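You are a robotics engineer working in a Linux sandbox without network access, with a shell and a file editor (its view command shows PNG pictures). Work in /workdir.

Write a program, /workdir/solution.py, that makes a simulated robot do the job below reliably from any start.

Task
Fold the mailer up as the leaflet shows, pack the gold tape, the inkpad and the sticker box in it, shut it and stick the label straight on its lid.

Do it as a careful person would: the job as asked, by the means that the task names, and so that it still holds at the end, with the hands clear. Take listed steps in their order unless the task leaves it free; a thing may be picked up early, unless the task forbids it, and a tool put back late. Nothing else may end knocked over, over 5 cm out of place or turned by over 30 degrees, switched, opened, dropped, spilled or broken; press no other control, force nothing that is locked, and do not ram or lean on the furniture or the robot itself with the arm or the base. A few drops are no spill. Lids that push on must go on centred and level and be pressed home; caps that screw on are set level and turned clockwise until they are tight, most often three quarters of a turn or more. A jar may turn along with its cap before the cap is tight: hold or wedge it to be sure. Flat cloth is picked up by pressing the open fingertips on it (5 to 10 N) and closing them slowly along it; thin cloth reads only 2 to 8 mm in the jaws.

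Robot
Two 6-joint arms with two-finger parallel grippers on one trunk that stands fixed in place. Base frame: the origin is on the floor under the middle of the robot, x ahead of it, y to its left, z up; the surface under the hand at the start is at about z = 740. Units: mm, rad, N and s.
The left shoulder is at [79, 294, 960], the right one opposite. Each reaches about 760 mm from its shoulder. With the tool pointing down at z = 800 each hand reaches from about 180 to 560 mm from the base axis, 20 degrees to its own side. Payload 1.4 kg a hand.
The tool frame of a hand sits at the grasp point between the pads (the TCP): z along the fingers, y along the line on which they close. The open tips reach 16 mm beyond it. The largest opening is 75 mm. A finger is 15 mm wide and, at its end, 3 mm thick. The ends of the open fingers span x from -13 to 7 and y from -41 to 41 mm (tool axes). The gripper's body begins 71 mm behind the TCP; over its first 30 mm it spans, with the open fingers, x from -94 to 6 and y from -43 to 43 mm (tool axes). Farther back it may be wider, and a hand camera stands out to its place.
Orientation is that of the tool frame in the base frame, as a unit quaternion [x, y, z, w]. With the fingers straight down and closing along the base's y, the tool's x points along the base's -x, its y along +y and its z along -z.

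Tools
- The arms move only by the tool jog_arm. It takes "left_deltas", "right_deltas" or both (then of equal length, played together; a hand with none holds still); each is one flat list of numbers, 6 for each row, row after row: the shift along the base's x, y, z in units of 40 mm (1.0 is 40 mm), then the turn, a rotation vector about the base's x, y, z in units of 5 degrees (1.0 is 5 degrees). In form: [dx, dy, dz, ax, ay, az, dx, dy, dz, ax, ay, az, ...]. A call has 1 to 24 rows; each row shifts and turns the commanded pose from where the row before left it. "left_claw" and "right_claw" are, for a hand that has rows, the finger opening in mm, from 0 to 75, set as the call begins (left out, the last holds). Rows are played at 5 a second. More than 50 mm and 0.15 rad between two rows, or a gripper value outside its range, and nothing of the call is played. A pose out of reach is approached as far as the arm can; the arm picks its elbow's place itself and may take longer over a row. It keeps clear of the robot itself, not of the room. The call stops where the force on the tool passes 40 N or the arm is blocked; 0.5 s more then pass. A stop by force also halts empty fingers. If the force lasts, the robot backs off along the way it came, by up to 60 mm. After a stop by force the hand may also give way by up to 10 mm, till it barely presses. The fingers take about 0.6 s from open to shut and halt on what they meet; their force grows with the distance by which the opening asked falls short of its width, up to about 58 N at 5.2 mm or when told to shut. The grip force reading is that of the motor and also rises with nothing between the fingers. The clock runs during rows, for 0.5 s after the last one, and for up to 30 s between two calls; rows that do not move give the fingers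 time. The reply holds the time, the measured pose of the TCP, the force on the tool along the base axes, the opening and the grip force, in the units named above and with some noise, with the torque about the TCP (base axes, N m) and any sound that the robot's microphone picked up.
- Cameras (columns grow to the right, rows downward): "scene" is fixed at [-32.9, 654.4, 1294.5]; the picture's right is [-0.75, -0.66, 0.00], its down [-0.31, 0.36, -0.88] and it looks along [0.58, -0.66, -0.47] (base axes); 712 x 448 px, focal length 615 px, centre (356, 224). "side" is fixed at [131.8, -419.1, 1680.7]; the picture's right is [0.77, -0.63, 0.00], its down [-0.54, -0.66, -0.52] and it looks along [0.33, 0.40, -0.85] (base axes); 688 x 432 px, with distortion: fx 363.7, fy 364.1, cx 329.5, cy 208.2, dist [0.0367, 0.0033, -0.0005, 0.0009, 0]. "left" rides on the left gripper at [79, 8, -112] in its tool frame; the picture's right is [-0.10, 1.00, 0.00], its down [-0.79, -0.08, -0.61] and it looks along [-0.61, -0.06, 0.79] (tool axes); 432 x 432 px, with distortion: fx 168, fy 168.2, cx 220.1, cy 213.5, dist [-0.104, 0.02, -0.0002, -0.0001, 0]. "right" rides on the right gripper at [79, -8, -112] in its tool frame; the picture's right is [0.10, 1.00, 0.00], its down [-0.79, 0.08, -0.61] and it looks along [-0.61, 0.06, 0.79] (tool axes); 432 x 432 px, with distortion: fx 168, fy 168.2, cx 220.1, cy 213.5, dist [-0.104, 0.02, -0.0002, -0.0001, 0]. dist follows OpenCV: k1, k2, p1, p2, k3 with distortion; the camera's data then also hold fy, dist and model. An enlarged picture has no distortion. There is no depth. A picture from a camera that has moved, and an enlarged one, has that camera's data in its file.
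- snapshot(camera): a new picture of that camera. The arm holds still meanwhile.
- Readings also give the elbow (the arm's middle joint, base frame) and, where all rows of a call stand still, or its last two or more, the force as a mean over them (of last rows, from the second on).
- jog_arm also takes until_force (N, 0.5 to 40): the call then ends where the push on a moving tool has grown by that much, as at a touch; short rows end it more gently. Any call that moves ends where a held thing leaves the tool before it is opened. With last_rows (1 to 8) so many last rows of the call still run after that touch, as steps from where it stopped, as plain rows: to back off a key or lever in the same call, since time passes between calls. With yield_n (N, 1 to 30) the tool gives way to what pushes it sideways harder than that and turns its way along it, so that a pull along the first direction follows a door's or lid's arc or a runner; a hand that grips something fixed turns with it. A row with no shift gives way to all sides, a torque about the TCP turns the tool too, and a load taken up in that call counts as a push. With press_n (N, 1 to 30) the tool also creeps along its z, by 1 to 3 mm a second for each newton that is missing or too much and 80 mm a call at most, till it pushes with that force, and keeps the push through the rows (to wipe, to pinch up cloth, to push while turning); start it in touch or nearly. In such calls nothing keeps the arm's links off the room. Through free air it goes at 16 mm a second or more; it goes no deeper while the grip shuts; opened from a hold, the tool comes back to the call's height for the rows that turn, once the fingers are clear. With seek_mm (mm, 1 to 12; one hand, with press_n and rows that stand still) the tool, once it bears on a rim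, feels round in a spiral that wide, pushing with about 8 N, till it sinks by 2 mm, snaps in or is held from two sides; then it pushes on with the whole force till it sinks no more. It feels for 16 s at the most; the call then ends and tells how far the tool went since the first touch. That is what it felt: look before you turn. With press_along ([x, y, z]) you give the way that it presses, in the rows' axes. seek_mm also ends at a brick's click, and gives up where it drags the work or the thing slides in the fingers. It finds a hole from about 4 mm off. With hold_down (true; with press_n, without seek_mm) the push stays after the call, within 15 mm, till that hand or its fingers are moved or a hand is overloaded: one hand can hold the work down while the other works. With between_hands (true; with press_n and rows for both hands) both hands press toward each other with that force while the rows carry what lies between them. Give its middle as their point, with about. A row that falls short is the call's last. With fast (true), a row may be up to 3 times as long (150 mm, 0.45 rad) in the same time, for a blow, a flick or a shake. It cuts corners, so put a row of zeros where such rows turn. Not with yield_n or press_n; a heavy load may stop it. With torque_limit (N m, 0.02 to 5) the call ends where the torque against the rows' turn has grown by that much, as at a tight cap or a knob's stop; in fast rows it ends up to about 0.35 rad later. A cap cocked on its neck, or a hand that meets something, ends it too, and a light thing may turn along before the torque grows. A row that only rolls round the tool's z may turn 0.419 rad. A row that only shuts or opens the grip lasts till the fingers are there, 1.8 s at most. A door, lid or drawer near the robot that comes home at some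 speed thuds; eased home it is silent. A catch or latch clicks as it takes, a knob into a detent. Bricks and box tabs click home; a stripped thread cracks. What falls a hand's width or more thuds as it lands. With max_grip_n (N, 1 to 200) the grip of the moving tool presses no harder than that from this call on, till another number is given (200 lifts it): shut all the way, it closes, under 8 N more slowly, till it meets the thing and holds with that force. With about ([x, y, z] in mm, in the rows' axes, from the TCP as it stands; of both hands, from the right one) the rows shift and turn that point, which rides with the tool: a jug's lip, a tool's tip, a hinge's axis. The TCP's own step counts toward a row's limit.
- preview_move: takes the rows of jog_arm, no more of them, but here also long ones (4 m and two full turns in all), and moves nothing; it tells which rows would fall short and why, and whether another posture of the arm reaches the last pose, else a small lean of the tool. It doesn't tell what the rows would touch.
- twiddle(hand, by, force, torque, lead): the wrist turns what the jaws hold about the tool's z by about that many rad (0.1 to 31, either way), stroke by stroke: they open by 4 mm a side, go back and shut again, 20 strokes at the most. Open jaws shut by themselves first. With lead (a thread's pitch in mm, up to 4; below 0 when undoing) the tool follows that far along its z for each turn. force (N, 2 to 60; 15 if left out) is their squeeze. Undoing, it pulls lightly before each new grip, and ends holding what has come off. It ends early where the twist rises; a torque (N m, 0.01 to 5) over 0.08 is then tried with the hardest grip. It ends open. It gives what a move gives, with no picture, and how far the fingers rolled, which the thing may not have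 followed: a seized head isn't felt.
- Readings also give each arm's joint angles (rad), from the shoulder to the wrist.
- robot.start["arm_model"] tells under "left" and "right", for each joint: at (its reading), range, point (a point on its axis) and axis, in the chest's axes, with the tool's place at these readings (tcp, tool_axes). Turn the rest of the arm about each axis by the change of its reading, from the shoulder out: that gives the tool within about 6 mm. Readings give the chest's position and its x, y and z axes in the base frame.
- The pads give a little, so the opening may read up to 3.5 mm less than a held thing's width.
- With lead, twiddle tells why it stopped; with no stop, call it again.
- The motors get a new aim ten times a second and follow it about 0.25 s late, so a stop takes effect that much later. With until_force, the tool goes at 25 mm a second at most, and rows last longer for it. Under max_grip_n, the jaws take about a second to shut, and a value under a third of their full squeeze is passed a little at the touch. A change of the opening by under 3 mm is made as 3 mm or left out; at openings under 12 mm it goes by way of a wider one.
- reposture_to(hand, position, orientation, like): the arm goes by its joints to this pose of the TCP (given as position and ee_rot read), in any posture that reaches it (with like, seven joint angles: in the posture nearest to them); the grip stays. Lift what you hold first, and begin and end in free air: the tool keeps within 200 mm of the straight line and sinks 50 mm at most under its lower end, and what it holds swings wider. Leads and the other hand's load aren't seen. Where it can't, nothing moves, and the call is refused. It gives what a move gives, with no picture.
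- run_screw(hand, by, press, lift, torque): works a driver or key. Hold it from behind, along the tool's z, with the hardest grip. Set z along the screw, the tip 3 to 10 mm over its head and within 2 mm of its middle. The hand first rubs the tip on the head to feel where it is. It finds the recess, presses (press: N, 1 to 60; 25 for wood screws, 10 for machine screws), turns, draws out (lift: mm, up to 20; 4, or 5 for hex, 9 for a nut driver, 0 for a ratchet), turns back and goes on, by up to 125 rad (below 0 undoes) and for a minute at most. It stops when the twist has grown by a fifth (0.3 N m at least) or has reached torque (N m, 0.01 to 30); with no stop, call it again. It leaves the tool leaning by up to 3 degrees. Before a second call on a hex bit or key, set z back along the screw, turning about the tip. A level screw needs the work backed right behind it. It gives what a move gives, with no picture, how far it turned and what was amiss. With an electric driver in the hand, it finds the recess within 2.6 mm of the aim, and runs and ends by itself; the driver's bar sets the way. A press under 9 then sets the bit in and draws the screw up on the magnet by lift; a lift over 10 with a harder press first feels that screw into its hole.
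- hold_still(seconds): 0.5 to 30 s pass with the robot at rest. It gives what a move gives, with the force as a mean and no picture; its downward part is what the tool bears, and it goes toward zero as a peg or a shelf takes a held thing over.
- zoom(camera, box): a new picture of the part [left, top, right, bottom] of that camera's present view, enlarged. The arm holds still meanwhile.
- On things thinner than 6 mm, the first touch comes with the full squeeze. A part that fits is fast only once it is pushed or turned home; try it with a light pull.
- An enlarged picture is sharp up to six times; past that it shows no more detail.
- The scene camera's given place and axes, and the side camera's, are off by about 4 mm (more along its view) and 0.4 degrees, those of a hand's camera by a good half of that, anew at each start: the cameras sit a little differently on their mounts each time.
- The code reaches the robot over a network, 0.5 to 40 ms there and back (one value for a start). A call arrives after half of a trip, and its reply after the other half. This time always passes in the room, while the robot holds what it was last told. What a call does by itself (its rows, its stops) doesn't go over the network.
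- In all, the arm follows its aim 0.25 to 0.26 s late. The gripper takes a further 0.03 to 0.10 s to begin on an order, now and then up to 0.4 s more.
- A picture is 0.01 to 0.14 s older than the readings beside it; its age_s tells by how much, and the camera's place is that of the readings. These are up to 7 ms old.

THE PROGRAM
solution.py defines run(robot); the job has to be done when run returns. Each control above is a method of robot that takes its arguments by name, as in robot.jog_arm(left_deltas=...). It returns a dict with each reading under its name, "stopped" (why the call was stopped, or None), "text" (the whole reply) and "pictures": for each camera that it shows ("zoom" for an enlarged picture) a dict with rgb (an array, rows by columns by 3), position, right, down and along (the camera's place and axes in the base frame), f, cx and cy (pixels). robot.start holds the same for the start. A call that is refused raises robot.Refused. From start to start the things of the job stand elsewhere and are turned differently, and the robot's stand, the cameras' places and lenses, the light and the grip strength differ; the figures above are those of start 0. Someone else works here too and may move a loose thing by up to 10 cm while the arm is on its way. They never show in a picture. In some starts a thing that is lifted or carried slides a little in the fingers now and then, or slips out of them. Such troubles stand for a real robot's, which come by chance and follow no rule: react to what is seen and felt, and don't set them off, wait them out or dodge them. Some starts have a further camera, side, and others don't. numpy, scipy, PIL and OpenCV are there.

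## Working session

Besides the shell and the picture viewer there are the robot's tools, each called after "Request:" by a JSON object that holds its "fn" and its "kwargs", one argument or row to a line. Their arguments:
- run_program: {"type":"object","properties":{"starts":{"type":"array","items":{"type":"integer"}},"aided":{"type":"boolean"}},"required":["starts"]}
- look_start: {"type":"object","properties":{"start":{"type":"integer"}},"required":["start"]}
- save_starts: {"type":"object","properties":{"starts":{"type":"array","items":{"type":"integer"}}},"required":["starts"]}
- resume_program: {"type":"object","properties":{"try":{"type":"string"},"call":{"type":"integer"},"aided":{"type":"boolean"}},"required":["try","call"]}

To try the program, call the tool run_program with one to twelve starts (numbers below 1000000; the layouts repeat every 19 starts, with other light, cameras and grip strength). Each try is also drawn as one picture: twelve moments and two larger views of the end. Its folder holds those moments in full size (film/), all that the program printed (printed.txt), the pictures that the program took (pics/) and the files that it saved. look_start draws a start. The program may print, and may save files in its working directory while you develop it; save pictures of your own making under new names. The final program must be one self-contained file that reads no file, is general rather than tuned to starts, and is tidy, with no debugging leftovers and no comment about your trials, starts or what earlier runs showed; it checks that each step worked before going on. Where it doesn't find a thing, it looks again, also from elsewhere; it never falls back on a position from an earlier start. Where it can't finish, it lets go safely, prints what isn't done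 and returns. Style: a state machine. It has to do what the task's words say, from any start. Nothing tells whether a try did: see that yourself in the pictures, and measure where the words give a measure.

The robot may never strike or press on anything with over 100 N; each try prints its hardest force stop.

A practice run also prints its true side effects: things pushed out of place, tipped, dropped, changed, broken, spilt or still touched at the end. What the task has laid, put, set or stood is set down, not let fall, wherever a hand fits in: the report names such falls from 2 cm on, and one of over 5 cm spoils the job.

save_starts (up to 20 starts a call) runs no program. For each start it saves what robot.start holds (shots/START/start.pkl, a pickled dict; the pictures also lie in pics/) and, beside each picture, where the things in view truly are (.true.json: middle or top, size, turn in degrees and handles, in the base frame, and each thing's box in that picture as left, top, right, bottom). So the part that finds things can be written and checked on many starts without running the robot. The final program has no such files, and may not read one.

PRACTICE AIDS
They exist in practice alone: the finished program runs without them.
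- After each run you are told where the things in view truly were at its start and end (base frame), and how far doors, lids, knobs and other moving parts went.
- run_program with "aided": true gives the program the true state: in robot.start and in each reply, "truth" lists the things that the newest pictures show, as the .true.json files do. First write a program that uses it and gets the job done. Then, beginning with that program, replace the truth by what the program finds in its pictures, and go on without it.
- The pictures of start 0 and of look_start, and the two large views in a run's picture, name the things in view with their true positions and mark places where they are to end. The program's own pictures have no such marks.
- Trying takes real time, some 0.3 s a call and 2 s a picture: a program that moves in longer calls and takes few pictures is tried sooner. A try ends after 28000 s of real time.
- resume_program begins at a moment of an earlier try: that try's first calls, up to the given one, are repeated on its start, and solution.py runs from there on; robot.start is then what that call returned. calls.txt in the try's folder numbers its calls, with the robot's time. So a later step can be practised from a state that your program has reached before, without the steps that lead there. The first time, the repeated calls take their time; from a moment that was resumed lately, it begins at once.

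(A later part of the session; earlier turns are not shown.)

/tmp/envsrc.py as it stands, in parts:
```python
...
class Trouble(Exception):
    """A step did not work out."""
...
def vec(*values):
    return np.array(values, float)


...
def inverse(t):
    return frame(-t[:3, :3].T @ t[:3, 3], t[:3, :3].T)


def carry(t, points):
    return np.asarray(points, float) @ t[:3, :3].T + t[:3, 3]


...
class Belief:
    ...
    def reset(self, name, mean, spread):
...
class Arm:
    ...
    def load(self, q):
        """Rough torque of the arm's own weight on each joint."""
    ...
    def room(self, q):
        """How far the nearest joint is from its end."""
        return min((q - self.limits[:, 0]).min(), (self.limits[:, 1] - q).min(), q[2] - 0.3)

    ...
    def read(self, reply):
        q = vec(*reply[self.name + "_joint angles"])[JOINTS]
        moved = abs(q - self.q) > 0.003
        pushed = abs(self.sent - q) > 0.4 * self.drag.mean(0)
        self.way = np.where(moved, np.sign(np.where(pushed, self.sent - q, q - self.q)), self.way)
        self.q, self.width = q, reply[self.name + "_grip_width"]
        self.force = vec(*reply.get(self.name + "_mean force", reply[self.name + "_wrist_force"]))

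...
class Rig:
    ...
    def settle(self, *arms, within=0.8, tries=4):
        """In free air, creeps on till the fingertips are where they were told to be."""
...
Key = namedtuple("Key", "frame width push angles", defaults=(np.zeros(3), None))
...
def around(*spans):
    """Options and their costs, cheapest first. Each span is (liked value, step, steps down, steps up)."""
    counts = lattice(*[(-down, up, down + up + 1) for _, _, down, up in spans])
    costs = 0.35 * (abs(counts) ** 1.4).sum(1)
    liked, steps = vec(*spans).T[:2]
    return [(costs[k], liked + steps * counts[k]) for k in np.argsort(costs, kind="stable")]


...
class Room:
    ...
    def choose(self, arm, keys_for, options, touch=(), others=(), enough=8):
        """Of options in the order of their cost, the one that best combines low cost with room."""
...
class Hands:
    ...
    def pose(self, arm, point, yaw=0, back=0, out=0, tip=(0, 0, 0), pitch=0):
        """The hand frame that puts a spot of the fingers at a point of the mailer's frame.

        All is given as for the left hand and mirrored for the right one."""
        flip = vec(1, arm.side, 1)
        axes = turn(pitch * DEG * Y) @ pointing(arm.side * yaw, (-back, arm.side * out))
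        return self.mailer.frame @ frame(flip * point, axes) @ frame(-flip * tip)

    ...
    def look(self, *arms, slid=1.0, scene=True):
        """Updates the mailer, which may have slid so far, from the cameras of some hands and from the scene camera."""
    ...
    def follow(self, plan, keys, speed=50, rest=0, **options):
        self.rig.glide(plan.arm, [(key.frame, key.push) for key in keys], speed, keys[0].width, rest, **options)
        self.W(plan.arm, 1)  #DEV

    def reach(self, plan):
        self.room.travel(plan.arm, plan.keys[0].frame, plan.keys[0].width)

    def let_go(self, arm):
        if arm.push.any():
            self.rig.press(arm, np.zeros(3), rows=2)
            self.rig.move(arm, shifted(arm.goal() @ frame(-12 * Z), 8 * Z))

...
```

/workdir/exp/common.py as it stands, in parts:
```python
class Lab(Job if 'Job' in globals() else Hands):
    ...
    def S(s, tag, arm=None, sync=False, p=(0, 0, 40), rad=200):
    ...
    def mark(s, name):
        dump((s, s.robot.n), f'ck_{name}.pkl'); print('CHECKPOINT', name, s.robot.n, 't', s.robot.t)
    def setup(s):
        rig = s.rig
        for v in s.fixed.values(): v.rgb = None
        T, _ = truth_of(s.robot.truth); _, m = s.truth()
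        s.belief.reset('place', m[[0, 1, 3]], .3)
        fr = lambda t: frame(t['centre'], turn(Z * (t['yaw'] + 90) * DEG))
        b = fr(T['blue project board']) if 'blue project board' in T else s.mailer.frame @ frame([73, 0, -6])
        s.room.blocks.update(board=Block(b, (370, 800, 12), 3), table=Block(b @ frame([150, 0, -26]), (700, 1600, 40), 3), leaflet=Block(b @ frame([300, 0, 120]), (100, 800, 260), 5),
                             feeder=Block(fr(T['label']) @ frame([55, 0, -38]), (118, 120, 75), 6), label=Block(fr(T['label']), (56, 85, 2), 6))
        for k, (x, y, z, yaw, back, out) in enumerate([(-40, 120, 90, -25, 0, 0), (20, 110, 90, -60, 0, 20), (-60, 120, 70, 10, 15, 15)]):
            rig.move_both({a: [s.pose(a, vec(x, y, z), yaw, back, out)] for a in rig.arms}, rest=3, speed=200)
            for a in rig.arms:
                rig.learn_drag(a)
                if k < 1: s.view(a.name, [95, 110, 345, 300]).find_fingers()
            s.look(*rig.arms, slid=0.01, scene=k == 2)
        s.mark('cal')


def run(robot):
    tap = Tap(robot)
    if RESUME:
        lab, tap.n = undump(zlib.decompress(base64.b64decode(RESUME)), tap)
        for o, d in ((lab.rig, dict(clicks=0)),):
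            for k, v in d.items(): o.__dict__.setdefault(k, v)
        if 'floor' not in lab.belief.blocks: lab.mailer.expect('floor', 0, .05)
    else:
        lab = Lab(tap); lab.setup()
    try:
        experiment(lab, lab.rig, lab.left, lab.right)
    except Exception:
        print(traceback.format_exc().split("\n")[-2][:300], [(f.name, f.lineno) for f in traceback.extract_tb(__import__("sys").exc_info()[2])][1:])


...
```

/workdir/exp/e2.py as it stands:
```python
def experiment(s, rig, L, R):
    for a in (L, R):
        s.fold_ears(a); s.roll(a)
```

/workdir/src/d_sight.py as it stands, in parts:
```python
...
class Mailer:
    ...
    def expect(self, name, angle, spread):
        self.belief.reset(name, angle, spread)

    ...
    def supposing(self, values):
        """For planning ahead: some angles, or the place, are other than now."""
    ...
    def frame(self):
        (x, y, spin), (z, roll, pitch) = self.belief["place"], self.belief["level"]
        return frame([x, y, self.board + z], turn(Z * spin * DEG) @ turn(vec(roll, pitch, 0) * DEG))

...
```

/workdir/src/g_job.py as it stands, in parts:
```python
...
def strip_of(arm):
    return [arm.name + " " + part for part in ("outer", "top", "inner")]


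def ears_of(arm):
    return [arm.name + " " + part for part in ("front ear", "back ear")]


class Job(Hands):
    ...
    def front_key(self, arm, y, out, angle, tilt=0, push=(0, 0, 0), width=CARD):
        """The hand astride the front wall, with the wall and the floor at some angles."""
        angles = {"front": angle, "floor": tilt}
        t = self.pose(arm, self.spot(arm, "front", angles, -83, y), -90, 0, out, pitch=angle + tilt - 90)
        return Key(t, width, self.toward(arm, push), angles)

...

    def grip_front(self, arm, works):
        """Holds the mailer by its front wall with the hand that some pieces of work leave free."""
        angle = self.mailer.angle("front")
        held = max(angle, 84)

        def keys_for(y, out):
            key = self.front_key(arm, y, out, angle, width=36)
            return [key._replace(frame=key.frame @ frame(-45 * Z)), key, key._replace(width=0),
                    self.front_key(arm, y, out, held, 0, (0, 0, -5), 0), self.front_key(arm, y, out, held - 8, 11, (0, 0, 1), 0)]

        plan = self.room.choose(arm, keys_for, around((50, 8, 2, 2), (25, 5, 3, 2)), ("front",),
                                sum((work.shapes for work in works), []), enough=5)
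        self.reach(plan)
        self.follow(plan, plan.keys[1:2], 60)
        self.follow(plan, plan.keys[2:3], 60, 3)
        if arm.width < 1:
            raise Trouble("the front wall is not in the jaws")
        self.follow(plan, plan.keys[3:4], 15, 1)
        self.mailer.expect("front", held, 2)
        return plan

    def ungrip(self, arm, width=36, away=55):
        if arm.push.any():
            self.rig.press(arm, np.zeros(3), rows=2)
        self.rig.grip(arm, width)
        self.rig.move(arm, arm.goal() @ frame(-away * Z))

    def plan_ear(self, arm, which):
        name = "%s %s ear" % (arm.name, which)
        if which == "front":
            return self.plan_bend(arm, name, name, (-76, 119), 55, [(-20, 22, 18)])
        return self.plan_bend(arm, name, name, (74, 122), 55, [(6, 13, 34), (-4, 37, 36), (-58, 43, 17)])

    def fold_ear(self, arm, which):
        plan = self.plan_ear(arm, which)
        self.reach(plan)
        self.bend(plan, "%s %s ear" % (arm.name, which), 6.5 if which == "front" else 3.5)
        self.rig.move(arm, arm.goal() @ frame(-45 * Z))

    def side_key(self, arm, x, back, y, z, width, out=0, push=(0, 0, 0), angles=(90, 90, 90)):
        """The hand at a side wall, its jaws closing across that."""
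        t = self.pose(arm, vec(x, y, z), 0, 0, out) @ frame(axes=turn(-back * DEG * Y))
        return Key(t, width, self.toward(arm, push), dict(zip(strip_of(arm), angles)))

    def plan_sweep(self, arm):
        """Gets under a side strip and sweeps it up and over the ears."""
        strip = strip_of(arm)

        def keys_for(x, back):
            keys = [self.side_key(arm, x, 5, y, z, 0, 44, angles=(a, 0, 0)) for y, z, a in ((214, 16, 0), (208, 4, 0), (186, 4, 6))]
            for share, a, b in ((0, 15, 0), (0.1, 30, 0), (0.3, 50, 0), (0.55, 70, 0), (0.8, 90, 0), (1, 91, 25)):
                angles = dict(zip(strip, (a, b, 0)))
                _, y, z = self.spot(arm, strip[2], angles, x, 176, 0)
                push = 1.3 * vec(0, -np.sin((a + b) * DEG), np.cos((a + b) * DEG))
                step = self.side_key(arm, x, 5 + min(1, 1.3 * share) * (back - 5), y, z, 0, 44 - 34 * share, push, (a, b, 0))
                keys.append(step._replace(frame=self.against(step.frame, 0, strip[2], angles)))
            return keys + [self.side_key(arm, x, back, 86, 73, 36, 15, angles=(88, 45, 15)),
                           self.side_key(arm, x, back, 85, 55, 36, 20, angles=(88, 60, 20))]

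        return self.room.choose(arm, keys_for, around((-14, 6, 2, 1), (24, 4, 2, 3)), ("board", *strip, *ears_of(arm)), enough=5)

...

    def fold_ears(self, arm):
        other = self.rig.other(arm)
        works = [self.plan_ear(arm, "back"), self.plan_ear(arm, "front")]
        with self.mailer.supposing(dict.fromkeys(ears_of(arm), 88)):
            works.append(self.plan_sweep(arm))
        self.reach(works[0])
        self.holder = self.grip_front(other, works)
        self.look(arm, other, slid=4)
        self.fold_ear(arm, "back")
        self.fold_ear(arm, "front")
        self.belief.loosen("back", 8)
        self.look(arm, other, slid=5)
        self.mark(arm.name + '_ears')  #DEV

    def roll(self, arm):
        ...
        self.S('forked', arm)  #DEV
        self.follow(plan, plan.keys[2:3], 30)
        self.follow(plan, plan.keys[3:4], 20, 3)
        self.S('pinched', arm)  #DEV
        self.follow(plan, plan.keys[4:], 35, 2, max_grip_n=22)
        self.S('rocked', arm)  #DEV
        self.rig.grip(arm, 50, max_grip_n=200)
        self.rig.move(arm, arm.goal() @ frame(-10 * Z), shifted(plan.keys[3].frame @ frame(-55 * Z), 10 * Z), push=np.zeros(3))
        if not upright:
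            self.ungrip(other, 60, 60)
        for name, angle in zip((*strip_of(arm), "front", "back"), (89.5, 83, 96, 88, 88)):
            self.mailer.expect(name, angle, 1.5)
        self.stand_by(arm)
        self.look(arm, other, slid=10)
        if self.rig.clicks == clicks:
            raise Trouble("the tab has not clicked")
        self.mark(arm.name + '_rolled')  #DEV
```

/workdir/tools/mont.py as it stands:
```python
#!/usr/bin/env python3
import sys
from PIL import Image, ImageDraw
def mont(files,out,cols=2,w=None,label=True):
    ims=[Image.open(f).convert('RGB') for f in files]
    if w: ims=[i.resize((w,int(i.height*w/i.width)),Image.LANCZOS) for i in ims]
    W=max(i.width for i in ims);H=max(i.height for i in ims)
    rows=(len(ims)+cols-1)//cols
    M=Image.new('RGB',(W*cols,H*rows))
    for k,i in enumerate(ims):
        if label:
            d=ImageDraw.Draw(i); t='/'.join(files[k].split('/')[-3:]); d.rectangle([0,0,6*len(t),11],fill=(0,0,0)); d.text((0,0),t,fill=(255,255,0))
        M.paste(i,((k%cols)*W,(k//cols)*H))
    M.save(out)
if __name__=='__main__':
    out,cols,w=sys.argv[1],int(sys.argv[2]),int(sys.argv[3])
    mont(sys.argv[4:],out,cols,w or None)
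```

```bash
cd /workdir && cat src/d_sight.py && cat tools/build.py tools/dry.py tools/last.sh tools/pics.sh
```

```text
# ---------------------------------------------------------------- sight

class View:
    """A picture, with the camera and the arms as they stood when it was taken."""

    def __init__(self, rig, camera, picture):
        self.rig, self.belief, self.camera = rig, rig.belief, camera
        self.rgb = np.asarray(picture["rgb"]).astype(np.float32)
        self.size = vec(*self.rgb.shape[1::-1])
        self.focal = vec(picture["f"], picture.get("fy", picture["f"]))
        self.centre = vec(picture["cx"], picture["cy"]) - 0.5
        self.dist = vec(*picture["dist"]) if picture.get("dist") is not None else np.zeros(5)
        self.given = camera_frame(picture)
        self.arm = next((arm for arm in rig.arms if arm.name == camera), None)
        self.postures = {arm: (arm.q.copy(), arm.way.copy(), arm.width) for arm in rig.arms}
        if camera + " lens" not in self.belief.blocks:
            self.belief.reset(camera + " lens", np.zeros(6), [3, 3, 6, 5, 5, 5])
        self.take_up()

    def take_up(self):
        """Each picture has a small error of its own."""
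        self.belief.reset(self.camera + " shake", np.zeros(6), [0.3, 0.3, 0.3, 1.5, 1.5, 1.5] if self.arm else 0.2)
        self.update()

    def update(self):
        """Places the camera by the present belief."""
        carrier = self.given
        if self.arm:
            q, way, _ = self.postures[self.arm]
            carrier = self.arm.linkage(q + self.arm.error(q, way))[0] @ nudge(self.belief[self.camera + " shake"]) @ self.arm.mount
        else:
            carrier = carrier @ nudge(self.belief[self.camera + " shake"])
        self.frame = carrier @ nudge(self.belief[self.camera + " lens"])
        self.eye = self.frame[:3, 3]

    def sway(self):
        """How the camera shifts and turns with each number of the belief."""
        blocks, out = self.belief.blocks, np.zeros((6, len(self.belief.mean)))
        if self.arm:
            out = self.arm.sway(*self.postures[self.arm][:2], self.eye)
        out[:, blocks[self.camera + " lens"]] = twist_columns(self.frame, self.eye)
        out[:, blocks[self.camera + " shake"]] = twist_columns(self.frame @ inverse(self.arm.mount) if self.arm else self.frame, self.eye)
        return out

    def project(self, points):
        local = (np.asarray(points, float) - self.eye) @ self.frame[:3, :3]
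        flat = np.clip(local[..., :2] / np.maximum(local[..., 2:], 1e-3), -8, 8)
        x, y = flat[..., 0], flat[..., 1]
        r = x * x + y * y
        k1, k2, p1, p2, k3 = self.dist
        grow = np.maximum(1 + r * (k1 + r * (k2 + r * k3)), 0.6)
        bent = np.stack([x * grow + 2 * p1 * x * y + p2 * (r + 2 * x * x),
                         y * grow + p1 * (r + 2 * y * y) + 2 * p2 * x * y], -1)
        return np.clip(self.centre + self.focal * bent, -9999, 9999)

    def rays(self, pixels):
        bent = (np.asarray(pixels, float).reshape(-1, 1, 2) - self.centre) / self.focal
        flat = cv2.undistortPoints(bent, np.eye(3), self.dist).reshape(-1, 2)
        return unit(np.c_[flat, np.ones(len(flat))]) @ self.frame[:3, :3].T

    def on_level(self, pixels, height):
        rays = self.rays(pixels)
        return self.eye + rays * ((height - self.eye[2]) / np.minimum(rays[:, 2:], -1e-3))

    def shows(self, pixels, margin=3):
        return ((pixels >= margin) & (pixels <= self.size - 1 - margin)).all(-1)

    def sample(self, pixels, image=None):
        grid = np.asarray(pixels, np.float32)
        return cv2.remap(self.rgb if image is None else image, grid[..., 0], grid[..., 1], cv2.INTER_LINEAR,
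                         borderMode=cv2.BORDER_REPLICATE)

    def hidden(self, points, margin=3.0):
        """Which points an arm hides."""
        hidden, rays = np.zeros(len(points), bool), points - self.eye
        for arm, (q, way, width) in self.postures.items():
            hand, _, joints = arm.linkage(q + arm.error(q, way))
            for k, (t, planes, _) in enumerate(arm.solids(hand, width)):
                if arm is self.arm and k in (2, 3):
                    continue
                height = planes[:, :3] @ carry(inverse(t), self.eye) + planes[:, 3] - margin
                rate = rays @ (t[:3, :3] @ planes[:, :3].T) + 1e-9
                reach = -height / rate
                enter = np.maximum(np.where(rate < 0, reach, 0).max(1), 0)
                hidden |= enter < np.minimum(np.where(rate > 0, reach, 1).min(1), 1)
            for a, b in zip(joints[:4], joints[1:5]):
                for ball in np.linspace(a, b, int(np.linalg.norm(b - a) / 35) + 2) - self.eye:
                    share = np.clip(rays @ ball / (rays * rays).sum(1), 0, 1)
                    hidden |= np.linalg.norm(share[:, None] * rays - ball, axis=1) < 55
        return hidden

    def gradient(self, points, normals):
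        """Change of each point's pixel along its normal as the point moves."""
        pixels = self.project(points)
        return np.stack([((self.project(points + 0.1 * axis) - pixels) * normals).sum(1) * 10 for axis in (X, Y, Z)], 1)

    def find_fingers(self):
        """Learns how the hand's camera sits on its mount from where it sees the open fingertips."""
        hand, steps = self.arm.hand(), np.arange(-8, 8.01, 0.1)
        slopes, misses = np.zeros((4, len(self.belief.mean))), []
        for side in (1, -1):
            tip = carry(hand, [6, side * (self.arm.width / 2 + 1.9), 0])
            up = unit(cross(self.eye - tip, hand[:3, 1]))
            across = unit(cross(self.eye - tip, up))
            patch = self.sample(self.project(tip - steps[:, None, None] * up + steps[:, None] * across))[..., 2]
            dark = patch < (np.percentile(patch[-20:], 10) + np.percentile(patch[:40], 30)) / 2
            row = np.argmax(dark.sum(1) > 14)
            if not 10 < row < 140 or not 18 < dark[row + 10].sum() < 45:
                return False
            for way, miss in ((up, -steps[row]), (across, steps[dark[row + 5]].mean())):
                slopes[len(misses), self.belief.blocks[self.camera + " lens"]] = -way @ twist_columns(self.frame, tip)[:3]
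                misses.append(miss)
        self.belief.learn(slopes, vec(*misses), 0.25)
        self.update()
        return misses


def is_pink(rgb, shaded=False):
    """Which pixels have the card's colour; in the shade over the board it is dark and bluish."""
    r, g, b = np.moveaxis(np.log(rgb + 8), -1, 0)
    return (r - g > 0.08) & (r + b - 2 * g > 0.13) & (r - b > (-0.35 if shaded else -0.06)) & (
        rgb[..., 0] > (28 if shaded else 55))


class Mailer:
    """Where the mailer is and how far each crease is bent, kept up to date from pictures."""

    def __init__(self, belief, board):
        self.belief, self.board = belief, board
        belief.reset("place", np.zeros(3), 100)
        belief.reset("level", np.zeros(3), 0.05)
        for name in HINGES:
            self.expect(name, 0, 0.05)

    def expect(self, name, angle, spread):
        self.belief.reset(name, angle, spread)

    def angle(self, name):
        return float(self.belief[name][0])

    def angles(self):
        return {name: self.angle(name) for name in HINGES}

    @contextmanager
    def supposing(self, values):
        """For planning ahead: some angles, or the place, are other than now."""
        mean = self.belief.mean.copy()
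        for name, value in values.items():
            self.belief[name][:] = value
        try:
            yield
        finally:
            self.belief.mean = mean

    @property
    def frame(self):
        (x, y, spin), (z, roll, pitch) = self.belief["place"], self.belief["level"]
        return frame([x, y, self.board + z], turn(Z * spin * DEG) @ turn(vec(roll, pitch, 0) * DEG))

    def frames(self):
        return panel_frames(self.frame, self.angles())

    def edges(self, view, frames):
        """Outline points that this view should show against something other than card."""
        owners, points, outward, tangents = [], [], [], []
        for k, (name, (rim, normals, cut)) in enumerate(RIMS.items()):
            t = frames[name]
            sight = unit(carry(inverse(t), view.eye) - rim)
            along = cross(Z, normals)
            across = unit(cross(along, sight))
            across *= np.sign((across * normals).sum(1))[:, None]
            local = rim + CARD / 2 * np.where(cut[:, None], np.sign(sight[:, 2:]) * Z, across)
            keep = abs(sight[:, 2]) > 0.15
            owners.append(np.full(keep.sum(), k))
            points.append(carry(t, local[keep]))
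            outward.append(across[keep] @ t[:3, :3].T)
            tangents.append(along[keep] @ t[:3, :3].T)
        owners, points, outward, tangents = map(np.concatenate, (owners, points, outward, tangents))
        distance = np.linalg.norm(points - view.eye, axis=1)
        pixel = (distance / view.focal[0])[:, None]
        good = view.shows(view.project(points), 5) & ~view.hidden(points)
        for inset in (0, 2):
            good &= card_depth(frames, view.eye, unit(points - inset * pixel * outward - view.eye), owners) > distance - 3
        clear = np.ones(len(points), bool)
        for reach in (1.5, 4):
            clear &= np.isinf(card_depth(frames, view.eye, unit(points + reach * pixel * outward - view.eye), owners))
        good &= clear
        return owners[good], points[good], outward[good], tangents[good]

    def slopes(self, view, frames, owners, points, normals):
        """Change of each point's pixel along its normal with each number of the belief."""
        gradient = view.gradient(points, normals)
        slopes = -np.c_[gradient, cross(points - view.eye, gradient)] @ view.sway()
        blocks, base = self.belief.blocks, frames[None]
        moment = cross(points - base[:3, 3], gradient) * DEG
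        slopes[:, blocks["place"]] = np.c_[gradient[:, :2], moment[:, 2]]
        slopes[:, blocks["level"]] = np.c_[gradient[:, 2], moment @ base[:3, :2]]
        for k, name in enumerate(PANELS):
            mine = owners == k
            while name and mine.any():
                panel, t = PANELS[name], frames[name]
                swing = cross(t[:3, :3] @ panel.axis, points[mine] - carry(t, panel.pivot))
                slopes[mine, blocks[name].start] = (swing * gradient[mine]).sum(1) * DEG
                name = panel.parent
        return slopes

    def search(self, views, rounds=6, count=60):
        """Roughly finds the place and angles, of those in doubt, at which the card best covers the pink in some views."""
        belief, random = self.belief, np.random.default_rng(0)
        numbers = np.concatenate([np.r_[belief.blocks[name]] for name in ["place"] + HINGES])
        fine = vec(2.5, 2.5, 1.5, *[4] * len(HINGES))
        spread = np.sqrt(np.diag(belief.cov))[numbers]
        numbers, fine, spread = (values[spread > fine] for values in (numbers, fine, spread))
        if not len(numbers):
            return
        votes = [cv2.resize(np.where(is_pink(view.rgb), 1, -1.0 * (view.rgb.max(2) > 75)), None, fx=1 / 3, fy=1 / 3,
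                            interpolation=cv2.INTER_AREA) for view in views]
        prior = belief.mean[numbers]

        def merit(guess):
            belief.mean[numbers] = guess
            frames = self.frames()
            points = np.vstack([carry(frames[name], LOOPS[name]) for name in HINGES])
            total = -(((guess - prior) / spread) ** 2).sum() / 2
            for view, vote in zip(views, votes):
                cover = np.zeros(vote.shape, np.uint8)
                for loop in np.split(((view.project(points) - 1) / 3 * 8).astype(np.int32), LOOP_ENDS):
                    cv2.fillPoly(cover, [loop], 1, shift=3)
                total += vote[cover > 0].sum() / 8
            return total

        guesses = prior + spread * random.standard_normal((2 * count, len(prior)))
        for _ in range(rounds):
            best = guesses[np.argsort([-merit(guess) for guess in guesses])[:count // 6]]
            guesses = best.mean(0) + (best.std(0) + fine / 4) * random.standard_normal((count, len(prior)))
            guesses[:2] = best[0], best.mean(0)
        belief.mean[numbers] = best[:4].mean(0)
        belief.cov[numbers] = belief.cov[:, numbers] = 0
        belief.cov[numbers, numbers] = fine ** 2

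    def misses(self, view, pink, shrink):
        """Where a view shows the card's outline: slopes, offsets and scatter of the points found, and the count sought."""
        frames = self.frames()
        owners, points, outward, tangents = self.edges(view, frames)
        if len(points) < 8:
            return np.zeros((0, len(self.belief.mean))), np.zeros(0), np.zeros(0), [0]
        pixels = view.project(points)
        normals = unit((view.project(points + tangents) - pixels)[:, ::-1] * [1, -1])
        normals *= np.sign(((view.project(points + outward) - pixels) * normals).sum(1))[:, None]
        slopes = self.slopes(view, frames, owners, points, normals)
        doubt = np.sqrt(((slopes @ self.belief.cov) * slopes).sum(1))
        reach = np.clip(2.5 * doubt, 0, 36) * shrink + 3
        offsets, found = find_edges(view, pink, pixels, normals, reach)
        view.marks = pixels, offsets, found  #DEV
        return slopes[found], offsets[found], np.maximum(0.7, (reach - 3) / 5)[found], [len(points)]

    def match(self, views):
        """Fits the model to the card's outline in some views. Gives the share of the outline that then agrees."""
        belief = self.belief
        prior, stiffness = belief.mean.copy(), np.linalg.inv(belief.cov)
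        pinks = [is_pink(cv2.GaussianBlur(view.rgb, (0, 0), 0.6), True).astype(np.float32) for view in views]
        for shrink in (1, 0.8, 0.6, 0.4, 0.25, 0.12, 0, 0):
            a, b, scale, sought = map(np.concatenate, zip(*[self.misses(*pair, shrink) for pair in zip(views, pinks)]))
            step = np.zeros(len(prior))
            for _ in range(6):
                weights = 1 / (scale ** 2 + (b - a @ step) ** 2) / 4
                curvature = stiffness + a.T @ (a * weights[:, None])
                step = np.linalg.solve(curvature, a.T @ (weights * b) + stiffness @ (prior - belief.mean))
            belief.mean = belief.mean + step
            for view in views:
                view.update()
        belief.cov = np.linalg.inv(curvature)
        belief.cov = (belief.cov + belief.cov.T) / 2
        return (abs(b - a @ step) < 1.5).sum() / (sought.sum() + 10)

    def track(self, views, slid):
        """Follows the mailer from where it was thought to be, searching wider while the fit is poor."""
        belief, fits = self.belief, []
        mean, cov = belief.mean, belief.cov
        for wider in (0, 1, 2.5):
            belief.mean, belief.cov = mean.copy(), cov.copy()
            belief.loosen("place", vec(1, 1, 0.5) * (slid + 12 * wider))
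            belief.reset("level", np.zeros(3), vec(0.5, 0.4, 0.4) * (0.1 if self.angle("back") < 20 else 1))
            for name in HINGES:
                belief.loosen(name, 3 + 8 * wider if self.angle(name) > 8 else min(slid / 4, 0.8))
            for view in views:
                view.update()
            self.search(views)
            fits.append((self.match(views) - 0.03 * wider, belief.mean, belief.cov))
            if fits[-1][0] > 0.7:
                break
        share, belief.mean, belief.cov = max(fits, key=lambda fit: fit[0])
        return share


def find_edges(view, pink, pixels, normals, reach):
    """For each pixel, how far along its normal the pink ends, and whether it does within reach."""
    steps = np.arange(-reach.max() - 3, reach.max() + 3.01, 0.5)
    line = pixels[:, None] + normals[:, None] * steps[:, None]
    sums = np.cumsum(view.sample(line, pink), 1)
    drop = 2 * sums[:, 6:-6] - sums[:, :-12] - sums[:, 12:]
    steps = steps[6:-6] + 0.25
    drop[(abs(steps) > reach[:, None]) | ~view.shows(line[:, 6:-6])] = 0
    best = np.argmax(drop - 1.5 * abs(steps) / reach[:, None], 1)
    found = drop[np.arange(len(best)), best] > 4
    fine = np.arange(-2.5, 2.51, 0.25)
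    colours = view.sample(pixels[:, None] + normals[:, None] * (steps[best][:, None] + fine)[..., None])
    change = unit(colours[:, -1] - colours[:, 0])
    darker = colours[:, 0, 0] - colours[:, -1, 0] > 0.25 * colours[:, 0, 0]
    change[darker] = -X
    rate = np.maximum((np.diff(colours, axis=1) * change[:, None]).sum(2), 0) ** 2
    return steps[best] + rate @ (fine[1:] - 0.125) / (rate.sum(1) + 1e-6), found
#!/usr/bin/env python3
"""build.py exp/file.py [checkpoint.pkl]  -> solution.py for an experiment"""
import sys,glob,base64,zlib
src=''.join(open(f).read() for f in sorted(glob.glob('/workdir/src/[a-z]_*.py')))+open('/workdir/src/dev.py').read()+open('/workdir/exp/common.py').read()+'\n\n'+open('/workdir/exp/prim.py').read()+'\n\n'+open(sys.argv[1]).read()
res=base64.b64encode(zlib.compress(open(sys.argv[2],'rb').read())).decode() if len(sys.argv)>2 else ''
open('/workdir/solution.py','w').write(src+f'\nRESUME = {res!r}\n')
compile(src,'solution.py','exec')
#!/usr/bin/env python3
"""kinematic dry run of solution.py: dry.py LAYOUT [x y]  (uses the checkpoint built in, if any)"""
import sys,pickle,glob,json,os,time,numpy as np
G={'__name__':'sol'};exec(compile(open('/workdir/solution.py').read(),'solution.py','exec'),G)
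s=int(sys.argv[1])%19;st=pickle.load(open(f'/workdir/shots/{s}/start.pkl','rb'))
T={}
for f in glob.glob(f'/workdir/shots/{s}/pics/*.true.json'):
    d=json.load(open(f))
    for t in (d if isinstance(d,list) else d['things']): T[t['name']]=t
if len(sys.argv)>2: T['mailer']['centre'][:2]=map(float,sys.argv[2:4]);T['mailer']['yaw']=-90
st['truth']=[t for n,t in T.items() if not n.startswith('mailer ')]
class Fake:
    start=st;Refused=RuntimeError
    def snapshot(s,camera,box=None): return {'pictures':{camera:st['pictures'][camera]}}
    zoom=snapshot
    def hold_still(s,seconds): tm[0]+=seconds; return {"text":"time"}
tm=[0]
def send(self,orders,claws=None,**o):
    self.clicks+=1;tm[0]+=max(map(len,orders.values()))*.2+.5
    for a,r in orders.items():
        S=G['Shape'];o=self.other(a);O=[S(o,o.sent,o.claw),S(o,o.aim,o.claw)]
        d=np.array([[min(x.distance(y.skin),y.distance(x.skin)) for y in O] for x in [S(a,q,a.claw) for q in r[::2]]])
        if d.min()<int(os.environ.get('NEAR',14)): print('    near other',a.name,d.min(0).round(),'row',d.min(1).argmin()*2,'of',len(r))
        a.sent=r[-1];a.q=a.aim.copy();a.force=np.zeros(3)
        if claws and a in claws:a.claw=claws[a];a.width=max(a.claw,2)
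G['Rig'].send=send;G['Mailer'].match=lambda *a,**k:(99,100);G['dump']=lambda *a:0
G['Mailer'].track=lambda *a,**k:1
for n in('report','before','W','S','mark'): setattr(G['Lab'],n,lambda *a,**k:{})
G['View'].find_fingers=lambda s:True;G['DRY']=True
os.chdir('/tmp');t0=time.time()
G['run'](Fake());print('dry done',round(tm[0]),'s; cpu',round(time.time()-t0))
#!/bin/bash
# print the newest run's output
D=$(ls -d /workdir/runs/*/ | sort | tail -1); echo $D; grep -v '^[ .-]*$' $D/printed.txt | cut -c1-${1:-230}
#!/bin/bash
# pics.sh cols width [first] [count]: montage of the newest run's program pictures -> /tmp/m.png
D=${RUN:-$(ls -d /workdir/runs/*/ | sort | tail -1)}
/workdir/tools/mont.py /tmp/m.png $1 $2 $(ls $D/pics/*.png | grep -v /000_ | grep -E "${PAT:-.}" | tail -n +${3:-1} | head -${4:-100})
```

```bash
cd /workdir && ls runs | head -5; ls *.png /tmp/*leaf* 2>/dev/null; ls runs/00[0-3]*/pics | head -40; python3 - <<'E'
import json,glob
T={}
for f in glob.glob('shots/3/pics/*.true.json'):
    d=json.load(open(f))
    for t in (d if isinstance(d,list) else d['things']): T[t['name']]=t
for n,t in T.items():
    if not n.startswith('mailer '): print({k:v for k,v in t.items() if k!='box'})
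print([ {k:v for k,v in t.items() if k not in('box',)} for n,t in T.items() if n in('mailer lid','mailer tuck flap','mailer left lid wing')])
E
```

```text
002_start0
003_start14
004_start14
005_start14
006_start3
runs/002_start0/pics:
000_left.json
000_left.png
000_right.json
000_right.png
000_scene.json
000_scene.png
000_side.json
000_side.png
001_zoom.json
001_zoom.png
002_zoom.json
002_zoom.png
003_zoom.json
003_zoom.png
004_zoom.json
004_zoom.png
005_zoom.json
005_zoom.png
006_zoom.json
006_zoom.png
007_zoom.json
007_zoom.png
008_zoom.json
008_zoom.png
009_zoom.json
009_zoom.png
010_zoom.json
010_zoom.png
011_zoom.json
011_zoom.png

runs/003_start14/pics:
000_left.json
000_left.png
000_right.json
000_right.png
000_scene.json
000_scene.png
000_side.json
{'name': 'mailer', 'centre': [411.0, 23.0, 753.0], 'size': [181.0, 103.0, 3.0], 'yaw': -89.0, 'tilt': 0, 'foot_top_z': [752.0, 755.0]}
{'name': 'gold tape', 'centre': [512.0, 368.0, 760.0], 'size': [40.0, 40.0, 16.0], 'yaw': -58.0, 'tilt': 0, 'foot_top_z': [752.0, 768.0]}
{'name': 'inkpad', 'centre': [635.0, 299.0, 760.0], 'size': [34.0, 34.0, 16.0], 'yaw': -61.0, 'tilt': 0, 'foot_top_z': [752.0, 768.0]}
{'name': 'sticker box', 'centre': [556.0, 181.0, 760.0], 'size': [44.0, 44.0, 16.0], 'yaw': 89.0, 'tilt': 0, 'foot_top_z': [752.0, 768.0]}
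{'name': 'label', 'centre': [520.0, -266.0, 827.0], 'size': [85.0, 56.0, 0.0], 'yaw': -89.0, 'tilt': 0, 'foot_top_z': [827.0, 828.0]}
{'name': 'blue project board', 'centre': [484.0, 24.0, 746.0], 'size': [800.0, 370.0, 12.0], 'yaw': -89.0, 'tilt': 0, 'foot_top_z': [740.0, 752.0]}
[]
```

```bash
cd /workdir && RUN=runs/002_start0 tools/pics.sh 3 480 1 6
```

```text
(no output)
```

View /tmp/m.png

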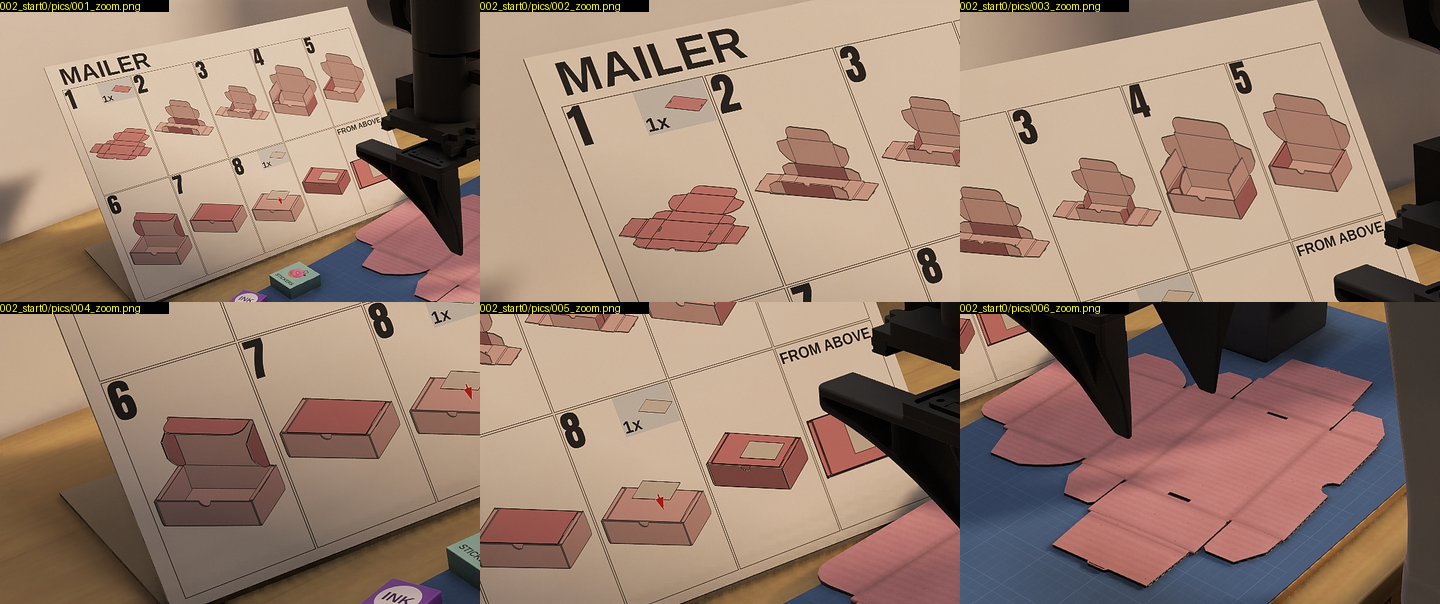

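```bash
cd /workdir
python3 - <<'E'
import json,glob,numpy as np
for s in range(19):
    T={}
    for f in glob.glob(f'shots/{s}/pics/*.true.json'):
        d=json.load(open(f))
        for t in (d if isinstance(d,list) else d['things']): T[t['name']]=t
    b=T['blue project board'];a=np.radians(b['yaw']+90);R=np.array([[np.cos(a),np.sin(a)],[-np.sin(a),np.cos(a)]])
    rel=lambda n:(R@(np.array(T[n]['centre'][:2])-b['centre'][:2])).round().astype(int).tolist() if n in T else None
    print(s,'B',[int(v) for v in b['centre'][:2]],int(b['yaw']+90),'M',rel('mailer'),int((T['mailer']['yaw']-b['yaw']+180)%360-180),'T',rel('gold tape'),'I',rel('inkpad'),'S',rel('sticker box'),'L',rel('label'),int(T['label']['yaw']-b['yaw']) if 'label' in T else None)
E
```

```text
0 B [516, 10] 1 M [-43, -60] 5 T [112, 364] I [159, 226] S [159, 156] L [31, -290] 0Traceback (most recent call last):
  File "<stdin>", line 7, in <module>
KeyError: 'blue project board'
```

```bash
cd /workdir && cat > tools/lay2.py <<'E'
import json,glob,numpy as np
for s in range(19):
    T={}
    for f in glob.glob(f'shots/{s}/pics/*.true.json'):
        d=json.load(open(f))
        for t in (d if isinstance(d,list) else d['things']): T[t['name']]=t
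    b=T.get('blue project board') or dict(centre=[0,0],yaw=-90);a=np.radians(b['yaw']+90);R=np.array([[np.cos(a),np.sin(a)],[-np.sin(a),np.cos(a)]])
    rel=lambda n:'%d,%d'%tuple(R@(np.array(T[n]['centre'][:2])-b['centre'][:2])) if n in T else None
    print(s,'B',[int(v) for v in b['centre'][:2]],int(b['yaw']+90),'M',rel('mailer'),int((T['mailer']['yaw']-b['yaw']+180)%360-180),'T',rel('gold tape'),'I',rel('inkpad'),'S',rel('sticker box'),'L',rel('label'),int(T['label']['yaw']-b['yaw']) if 'label' in T else None, [n for n in T if not n.startswith('mailer') and n not in('gold tape','inkpad','sticker box','label','blue project board')])
E
python3 tools/lay2.py
```

```text
0 B [516, 10] 1 M -43,-60 5 T 112,364 I 158,226 S 158,156 L 30,-289 0 []
1 B [0, 0] 0 M 554,4 155 T 442,327 I 641,362 S 535,409 L 552,-266 4 []
2 B [0, 0] 0 M 472,7 -149 T 533,352 I 352,238 S 523,244 L 426,-300 -1 ['label feeder', 'letter b peg', 'letter o peg', 'letter e peg', 'letter v peg', 'letter m peg', 'letter peg holder', 'letter c peg']
3 B [484, 24] 1 M -73,0 0 T 33,343 I 155,272 S 74,155 L 30,-290 0 []
4 B [335, -25] 1 M -73,0 0 T 184,214 I 92,329 S 150,312 L 30,-289 0 []
5 B [0, 0] 0 M 455,77 1 T 689,394 I 517,363 S 715,229 L 563,-212 1 []
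6 B [0, 0] 0 M 429,58 0 T 530,298 I 439,300 S 507,403 L 531,-233 0 []
7 B [434, -60] -2 M -62,-47 -11 T 88,238 I 153,331 S 45,381 L 31,-289 0 []
8 B [388, 129] 0 M -73,-1 0 T 152,347 I 24,365 S 154,182 L 32,-290 0 ['label feeder']
9 B [336, 11] -2 M 16,-72 84 T 169,178 I -90,286 S 169,290 L 29,-290 0 []
10 B [386, 51] -2 M 21,55 -92 T -29,248 I 177,328 S 115,380 L 31,-290 0 []
11 B [396, -8] 3 M -73,0 0 T -42,359 I 178,261 S 103,365 L 32,-289 0 []
12 B [355, 77] -3 M -57,6 13 T 148,367 I 48,280 S -22,286 L 31,-289 0 []
13 B [543, 30] 1 M -73,0 0 T 191,125 I 42,289 S -32,330 L 29,-290 0 []
14 B [0, 0] 0 M 430,93 1 T 555,457 I 437,343 S 598,255 L 539,-195 1 []
15 B [391, 71] 0 M -73,1 0 T 80,223 I 5,219 S 156,335 L 30,-290 0 []
16 B [0, 0] 0 M 422,24 -1 T 677,126 I 628,344 S 613,201 L 519,-269 -1 []
17 B [0, 0] 0 M 526,42 118 T 524,313 I 445,374 S 674,437 L 559,-169 2 ['letter b peg', 'letter o peg', 'letter m peg', 'letter e peg', 'label feeder', 'letter v peg']
18 B [0, 0] 0 M 431,55 -14 T 674,172 I 563,386 S 668,253 L 524,-233 0 []
```

```bash
cd /workdir && python3 - <<'E'
p='src/g_job.py';s=open(p).read()
a=s.index('    def grip_front(');b=s.index('    def ungrip(')
s=s[:a]+'''    def grip_front(self, arm, plan_works):
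        """With the hand that some pieces of work leave free, takes the mailer by its front wall to its place."""
        angle, now = self.mailer.angle("front"), self.mailer.frame
        held = max(angle, 84)

        def keys_for(y, out):
            key = self.front_key(arm, y, out, angle, width=36)
            return [key._replace(frame=key.frame @ frame(-45 * Z)), key, key._replace(width=0),
                    self.front_key(arm, y, out, held, 0, (0, 0, -5), 0), self.front_key(arm, y, out, held - 8, 11, (0, 0, 1), 0)]

        with self.mailer.supposing({"place": self.home}):
            plan = self.room.choose(arm, keys_for, around((50, 8, 2, 2), (25, 5, 3, 2)), ("front",),
                                    sum((work.shapes for work in plan_works()), []), enough=5)
            keys = [key._replace(frame=now @ inverse(self.mailer.frame) @ key.frame) for key in plan.keys[:3]]
        self.reach(plan._replace(keys=keys))
        self.follow(plan, keys[1:2], 60)
        self.follow(plan, keys[2:], 60, 3)
        if arm.width < 1:
            raise Trouble("the front wall is not in the jaws")
        self.follow(plan, plan.keys[2:3], 50)
        self.follow(plan, plan.keys[3:4], 15, 1)
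        self.belief.reset("place", self.home, [2, 2, 1])
        self.mailer.expect("front", held, 2)
        return plan

'''+s[b:]
s=s.replace('6.5 if which == "front" else 3.5','4.5 if which == "front" else 3.7')
s=s.replace('''        def keys_for(x, back):
            keys = [self.side_key(arm, x, 5, y, z,''','''        def keys_for(x, first, back):
            keys = [self.side_key(arm, x, first, y, z,''')
s=s.replace("5 + min(1, 1.3 * share) * (back - 5)","first + min(1, 1.3 * share) * (back - first)")
s=s.replace('around((-14, 6, 2, 1), (24, 4, 2, 3)), ("board", *strip,','around((-14, 6, 2, 1), (12, 7, 1, 2), (24, 4, 2, 3)), ("board", *strip,')
a=s.index('    def fold_ears(');b=s.index('        self.look(arm, other, slid=4)')
s=s[:a]+'''    def seat(self, arm):
        """Presses on top of a side wall, so that its tab goes all the way in."""
        def keys_for(x, out, back):
            return [Key(self.pose(arm, vec(x, 87, z), -90, back, out), 24, -push * Z) for z, push in ((68, 0), (55, 1), (52, 16))]

        plan = self.room.choose(arm, keys_for, around((-8, 6, 2, 1), (0, 5, 1, 2), (0, 4, 0, 2)), (*strip_of(arm), *ears_of(arm)),
                                self.room.other(arm), enough=5)
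        self.reach(plan)
        self.rig.settle(arm, within=1.5, tries=2)
        self.follow(plan, plan.keys[1:2], 25)
        self.follow(plan, plan.keys[2:], 4, 5)
        self.S('seated', arm)  #DEV
        self.let_go(arm)

    def fold_ears(self, arm):
        def plan_works():
            works = [self.plan_ear(arm, "back"), self.plan_ear(arm, "front")]
            with self.mailer.supposing(dict.fromkeys(ears_of(arm), 88)):
                return works + [self.plan_sweep(arm)]

        other = self.rig.other(arm)
        self.holder = self.grip_front(other, plan_works)
        self.reach(self.plan_ear(arm, "back"))
'''+s[b:]
s=s.replace('''        if not upright:
            self.ungrip(other, 60, 60)
        for name, angle in zip((*strip_of(arm), "front", "back"), (89.5, 83, 96, 88, 88)):
            self.mailer.expect(name, angle, 1.5)
''','''        for name, angle in zip((*strip_of(arm), "front", "back"), (89.5, 88, 92, 88, 88)):
            self.mailer.expect(name, angle, 1.5)
        self.look(arm, slid=5)
        self.seat(arm)
        if not upright:
            self.ungrip(other, 60, 60)
''')
open(p,'w').write(s)
p='exp/common.py';s=open(p).read()
s=s.replace('''        if 'floor' not in lab.belief.blocks: lab.mailer.expect('floor', 0, .05)
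''','''        if 'home' not in lab.__dict__: lab.home = vec(*carry(lab.room.blocks['board'].frame, [-73, 0, 0])[:2], 1)
''')
s=s.replace("        s.mark('cal')","        s.home = s.belief['place'].copy()\n        s.mark('cal')")
open(p,'w').write(s)
E
tools/build.py exp/e2.py runs/057_start3/ck_back.pkl && tools/dry.py 3
```

```text
plan plan_bend l [0,0,0] room 8 card 9
plan plan_bend l [0,0,0] room 10 card 9
plan plan_sweep l [-14,12,24] room 7 table 3
plan grip_front r [58,35] room 4 other arm 3
plan plan_bend l [0,0,0] room 9 card 9
plan plan_bend l [0,0,0] room 9 card 9
    near other left [19. 10.] row 20 of 23
    near other left [18. 10.] row 0 of 5
    near other left [20. 14.] row 0 of 14
plan plan_bend l [0,0,0] room 8 card 9
plan plan_sweep l [-14,12,24] room 7 table 3
plan plan_sweep l [-14,12,24] room 7 table 3
plan plan_back r [30,172,143] room 10 work 5
plan plan_latch l [-14,24] room 4 work 6
plan seat l [-8,5,0] room 5 card 2
plan stand_by l [-50,200,140,-25] room 33 other arm 0
plan plan_bend r [0,0,0] room 8 feeder 0
plan plan_bend r [0,0,0] room 7 card 9
plan plan_sweep r [-14,12,24] room 7 label 1
plan grip_front l [58,35] room 4 card 3
plan plan_bend r [0,0,0] room 8 feeder 0
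plan plan_bend r [0,0,0] room 8 feeder 0
    near other right [15. 10.] row 20 of 23
    near other right [14.  7.] row 2 of 5
    near other right [18. 13.] row 0 of 14
plan plan_bend r [0,0,0] room 7 card 9
plan plan_sweep r [-14,12,24] room 7 label 1
plan plan_sweep r [-14,12,24] room 7 label 1
plan stand_by l [-50,200,140,-25] room 33 other arm 0
plan plan_latch r [-14,24] room 4 work 6
plan seat r [-8,0,4] room 10 card 2
plan stand_by r [-50,200,140,-25] room 32 joints 0
dry done 199 s; cpu 4
```

Request:
{"fn": "resume_program", "kwargs": {
  "try": "057_start3",
  "call": 98,
  "aided": true
}}

```text
start 3: the program ran to its end; ended at 239 s after 41 calls; force stops 0; side effects: swap box left inner is still touched; picture: runs/059_start3/film.png
truly, at the start (base frame, mm): mailer middle [411.0, 23.0, 753.0], turned -89.0 degrees; gold tape middle [512.0, 368.0, 760.0], turned -58.0 degrees; mailer inside top [415.0, 23.0, 755.0], turned -89.0 degrees; inkpad middle [635.0, 299.0, 760.0], turned -61.0 degrees; sticker box middle [556.0, 181.0, 760.0], turned 89.0 degrees; label middle [520.0, -266.0, 827.0], turned -89.0 degrees; mailer right front ear middle [337.0, -88.0, 753.0], turned to -0.0 degrees (shut 90.0, open 0.0); mailer front wall middle [334.0, 21.0, 753.0], turned to 0.0 degrees (shut 90.0, open 0.0); mailer right outer wall middle [413.0, -94.0, 753.0], turned to 0.0 degrees (shut 90.0, open 0.0); mailer right wall top middle [413.0, -123.0, 753.0], turned to -0.0 degrees (shut 90.0, open 0.0); mailer right inner wall middle [414.0, -151.0, 753.0], turned to -0.0 degrees (shut 90.0, open 0.0); mailer left front ear middle [334.0, 131.0, 753.0], turned to -0.0 degrees (shut 90.0, open 0.0); mailer right back ear middle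 [488.0, -86.0, 753.0], turned to 0.0 degrees (shut 90.0, open 0.0); mailer back wall middle [488.0, 24.0, 753.0], turned to -0.0 degrees (shut 90.0, open 0.0); blue project board middle [484.0, 24.0, 746.0], turned -89.0 degrees; mailer left outer wall middle [409.0, 139.0, 753.0], turned to 0.0 degrees (shut 90.0, open 0.0)
truly, at the end (base frame, mm): mailer middle [422.0, -41.0, 760.0], turned -81.0 degrees; gold tape middle [512.0, 368.0, 760.0], turned -58.0 degrees; mailer inside top [426.0, -40.0, 761.0], turned -81.0 degrees; inkpad middle [635.0, 299.0, 760.0], turned -61.0 degrees; sticker box middle [556.0, 181.0, 760.0], turned 89.0 degrees; label middle [520.0, -266.0, 827.0], turned -89.0 degrees; mailer left inner wall middle [409.0, 89.0, 832.0], turned to 1.4 degrees (shut 90.0, open 0.0); mailer left wall top middle [408.0, 78.0, 806.0], turned to 7.9 degrees (shut 90.0, open 0.0); mailer front wall middle [370.0, -49.0, 792.0], turned to 79.6 degrees (shut 90.0, open 0.0); mailer left outer wall middle [407.0, 63.0, 782.0], turned to 58.0 degrees (shut 90.0, open 0.0); mailer left front ear middle [377.0, 42.0, 792.0], turned to 85.5 degrees (shut 90.0, open 0.0); mailer right front ear middle [387.0, -157.0, 791.0], turned to -0.9 degrees (shut 90.0, open 0.0); mailer left back ear middle [475.0, 79.0, 764.0], turned to -1.5 degrees (shut 90.0, open 0.0); mailer right outer wall middle [441.0, -156.0, 760.0], turned to 0.0 degrees (shut 90.0, open 0.0); blue project board middle [484.0, 24.0, 746.0], turned -89.0 degrees; mailer left lid wing middle [544.0, 79.0, 802.0], turned to 1.3 degrees (shut 90.0, open 0.0)
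truly, parts that move: mailer right front ear turns from 90 (shut) to 0 (open) degrees: -0 at the start, -0.9 to -0 on the way, -0.9 at the end; mailer front wall turns from 90 (shut) to 0 (open) degrees: 0 at the start, 0 to 84.5 on the way, 79.6 at the end; mailer right outer wall turns from 90 (shut) to 0 (open) degrees: 0 at the start, 0 to 0.5 on the way, 0 at the end; mailer right wall top turns from 90 (shut) to 0 (open) degrees: -0 at the start, -0 to -0 on the way, 0 at the end; mailer right inner wall turns from 90 (shut) to 0 (open) degrees: -0 at the start, -0 to -0 on the way, 0 at the end; mailer left front ear turns from 90 (shut) to 0 (open) degrees: -0 at the start, -0.9 to 145.2 on the way, 85.5 at the end; mailer right back ear turns from 90 (shut) to 0 (open) degrees: 0 at the start, -1 to 0 on the way, -1 at the end; mailer back wall turns from 90 (shut) to 0 (open) degrees: -0 at the start, -0 to 80.6 on the way, 35.7 at the end
#107 saw 0.80 front=84 LBE=-9 LBE=-9(-0) at [411,23,1] err [-0.5,-0.3,-0.3]
#111 bent back=33 LBE=-2 [412,22,753,1,0]
#118 bent LFE=140 [412,22,753,1,0]
#124 saw 0.81 LFE=86  at [411,22,1] err [-0.8,0.6,0.2]
CHECKPOINT left_ears 124 t 219.7
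#128 under front=73 [416,24,766,1,13]
#132 saw 0.81 front=83 LO=6 LT=3 LI=2 LBE=-2(78) at [413,20,0] err [-0.8,0.7,0.7]
#139 saw 0.70 front=80 LO=58 LT=8 LBE=-2(91) LT=8(38) at [422,-41,9] err [0.3,4.1,0.5]
no plan (-inf, ('reach', 0), [30.0, 172.0, 143.0]) (-inf, ('reach', 0), [50.0, 172.0, 143.0])
<run_path>.Trouble: the right hand has no room for this [('experiment', 1723), ('roll', 1545), ('plan_back', 1375), ('choose', 1040)]
```

```bash
cd /workdir && cat runs/059_start3/calls.txt | cut -c1-150 | sed -n 96,114p; ls runs/059_start3/pics | grep png | head -20; tools/pics.sh 3 480 1 6
```

```text
96 161.9 s zoom
97 161.9 s snapshot
98 161.9 s snapshot
99 166.1 s jog_arm
100 167.4 s jog_arm
101 168.9 s jog_arm
102 169.9 s jog_arm
103 171.4 s jog_arm
104 176.9 s jog_arm
105 176.9 s zoom
106 176.9 s snapshot
107 176.9 s snapshot
108 181.2 s jog_arm
109 186.3 s jog_arm
110 187.8 s jog_arm
111 187.9 s snapshot
112 196.4 s hold_still
113 199.7 s jog_arm
114 201.2 s jog_arm
121_left.png
129_zoom.png
130_left.png
131_right.png
136_left.png
145_left.png
150_zoom.png
151_left.png
152_right.png
156_left.png
159_zoom.png
160_right.png
167_zoom.png
168_right.png
```

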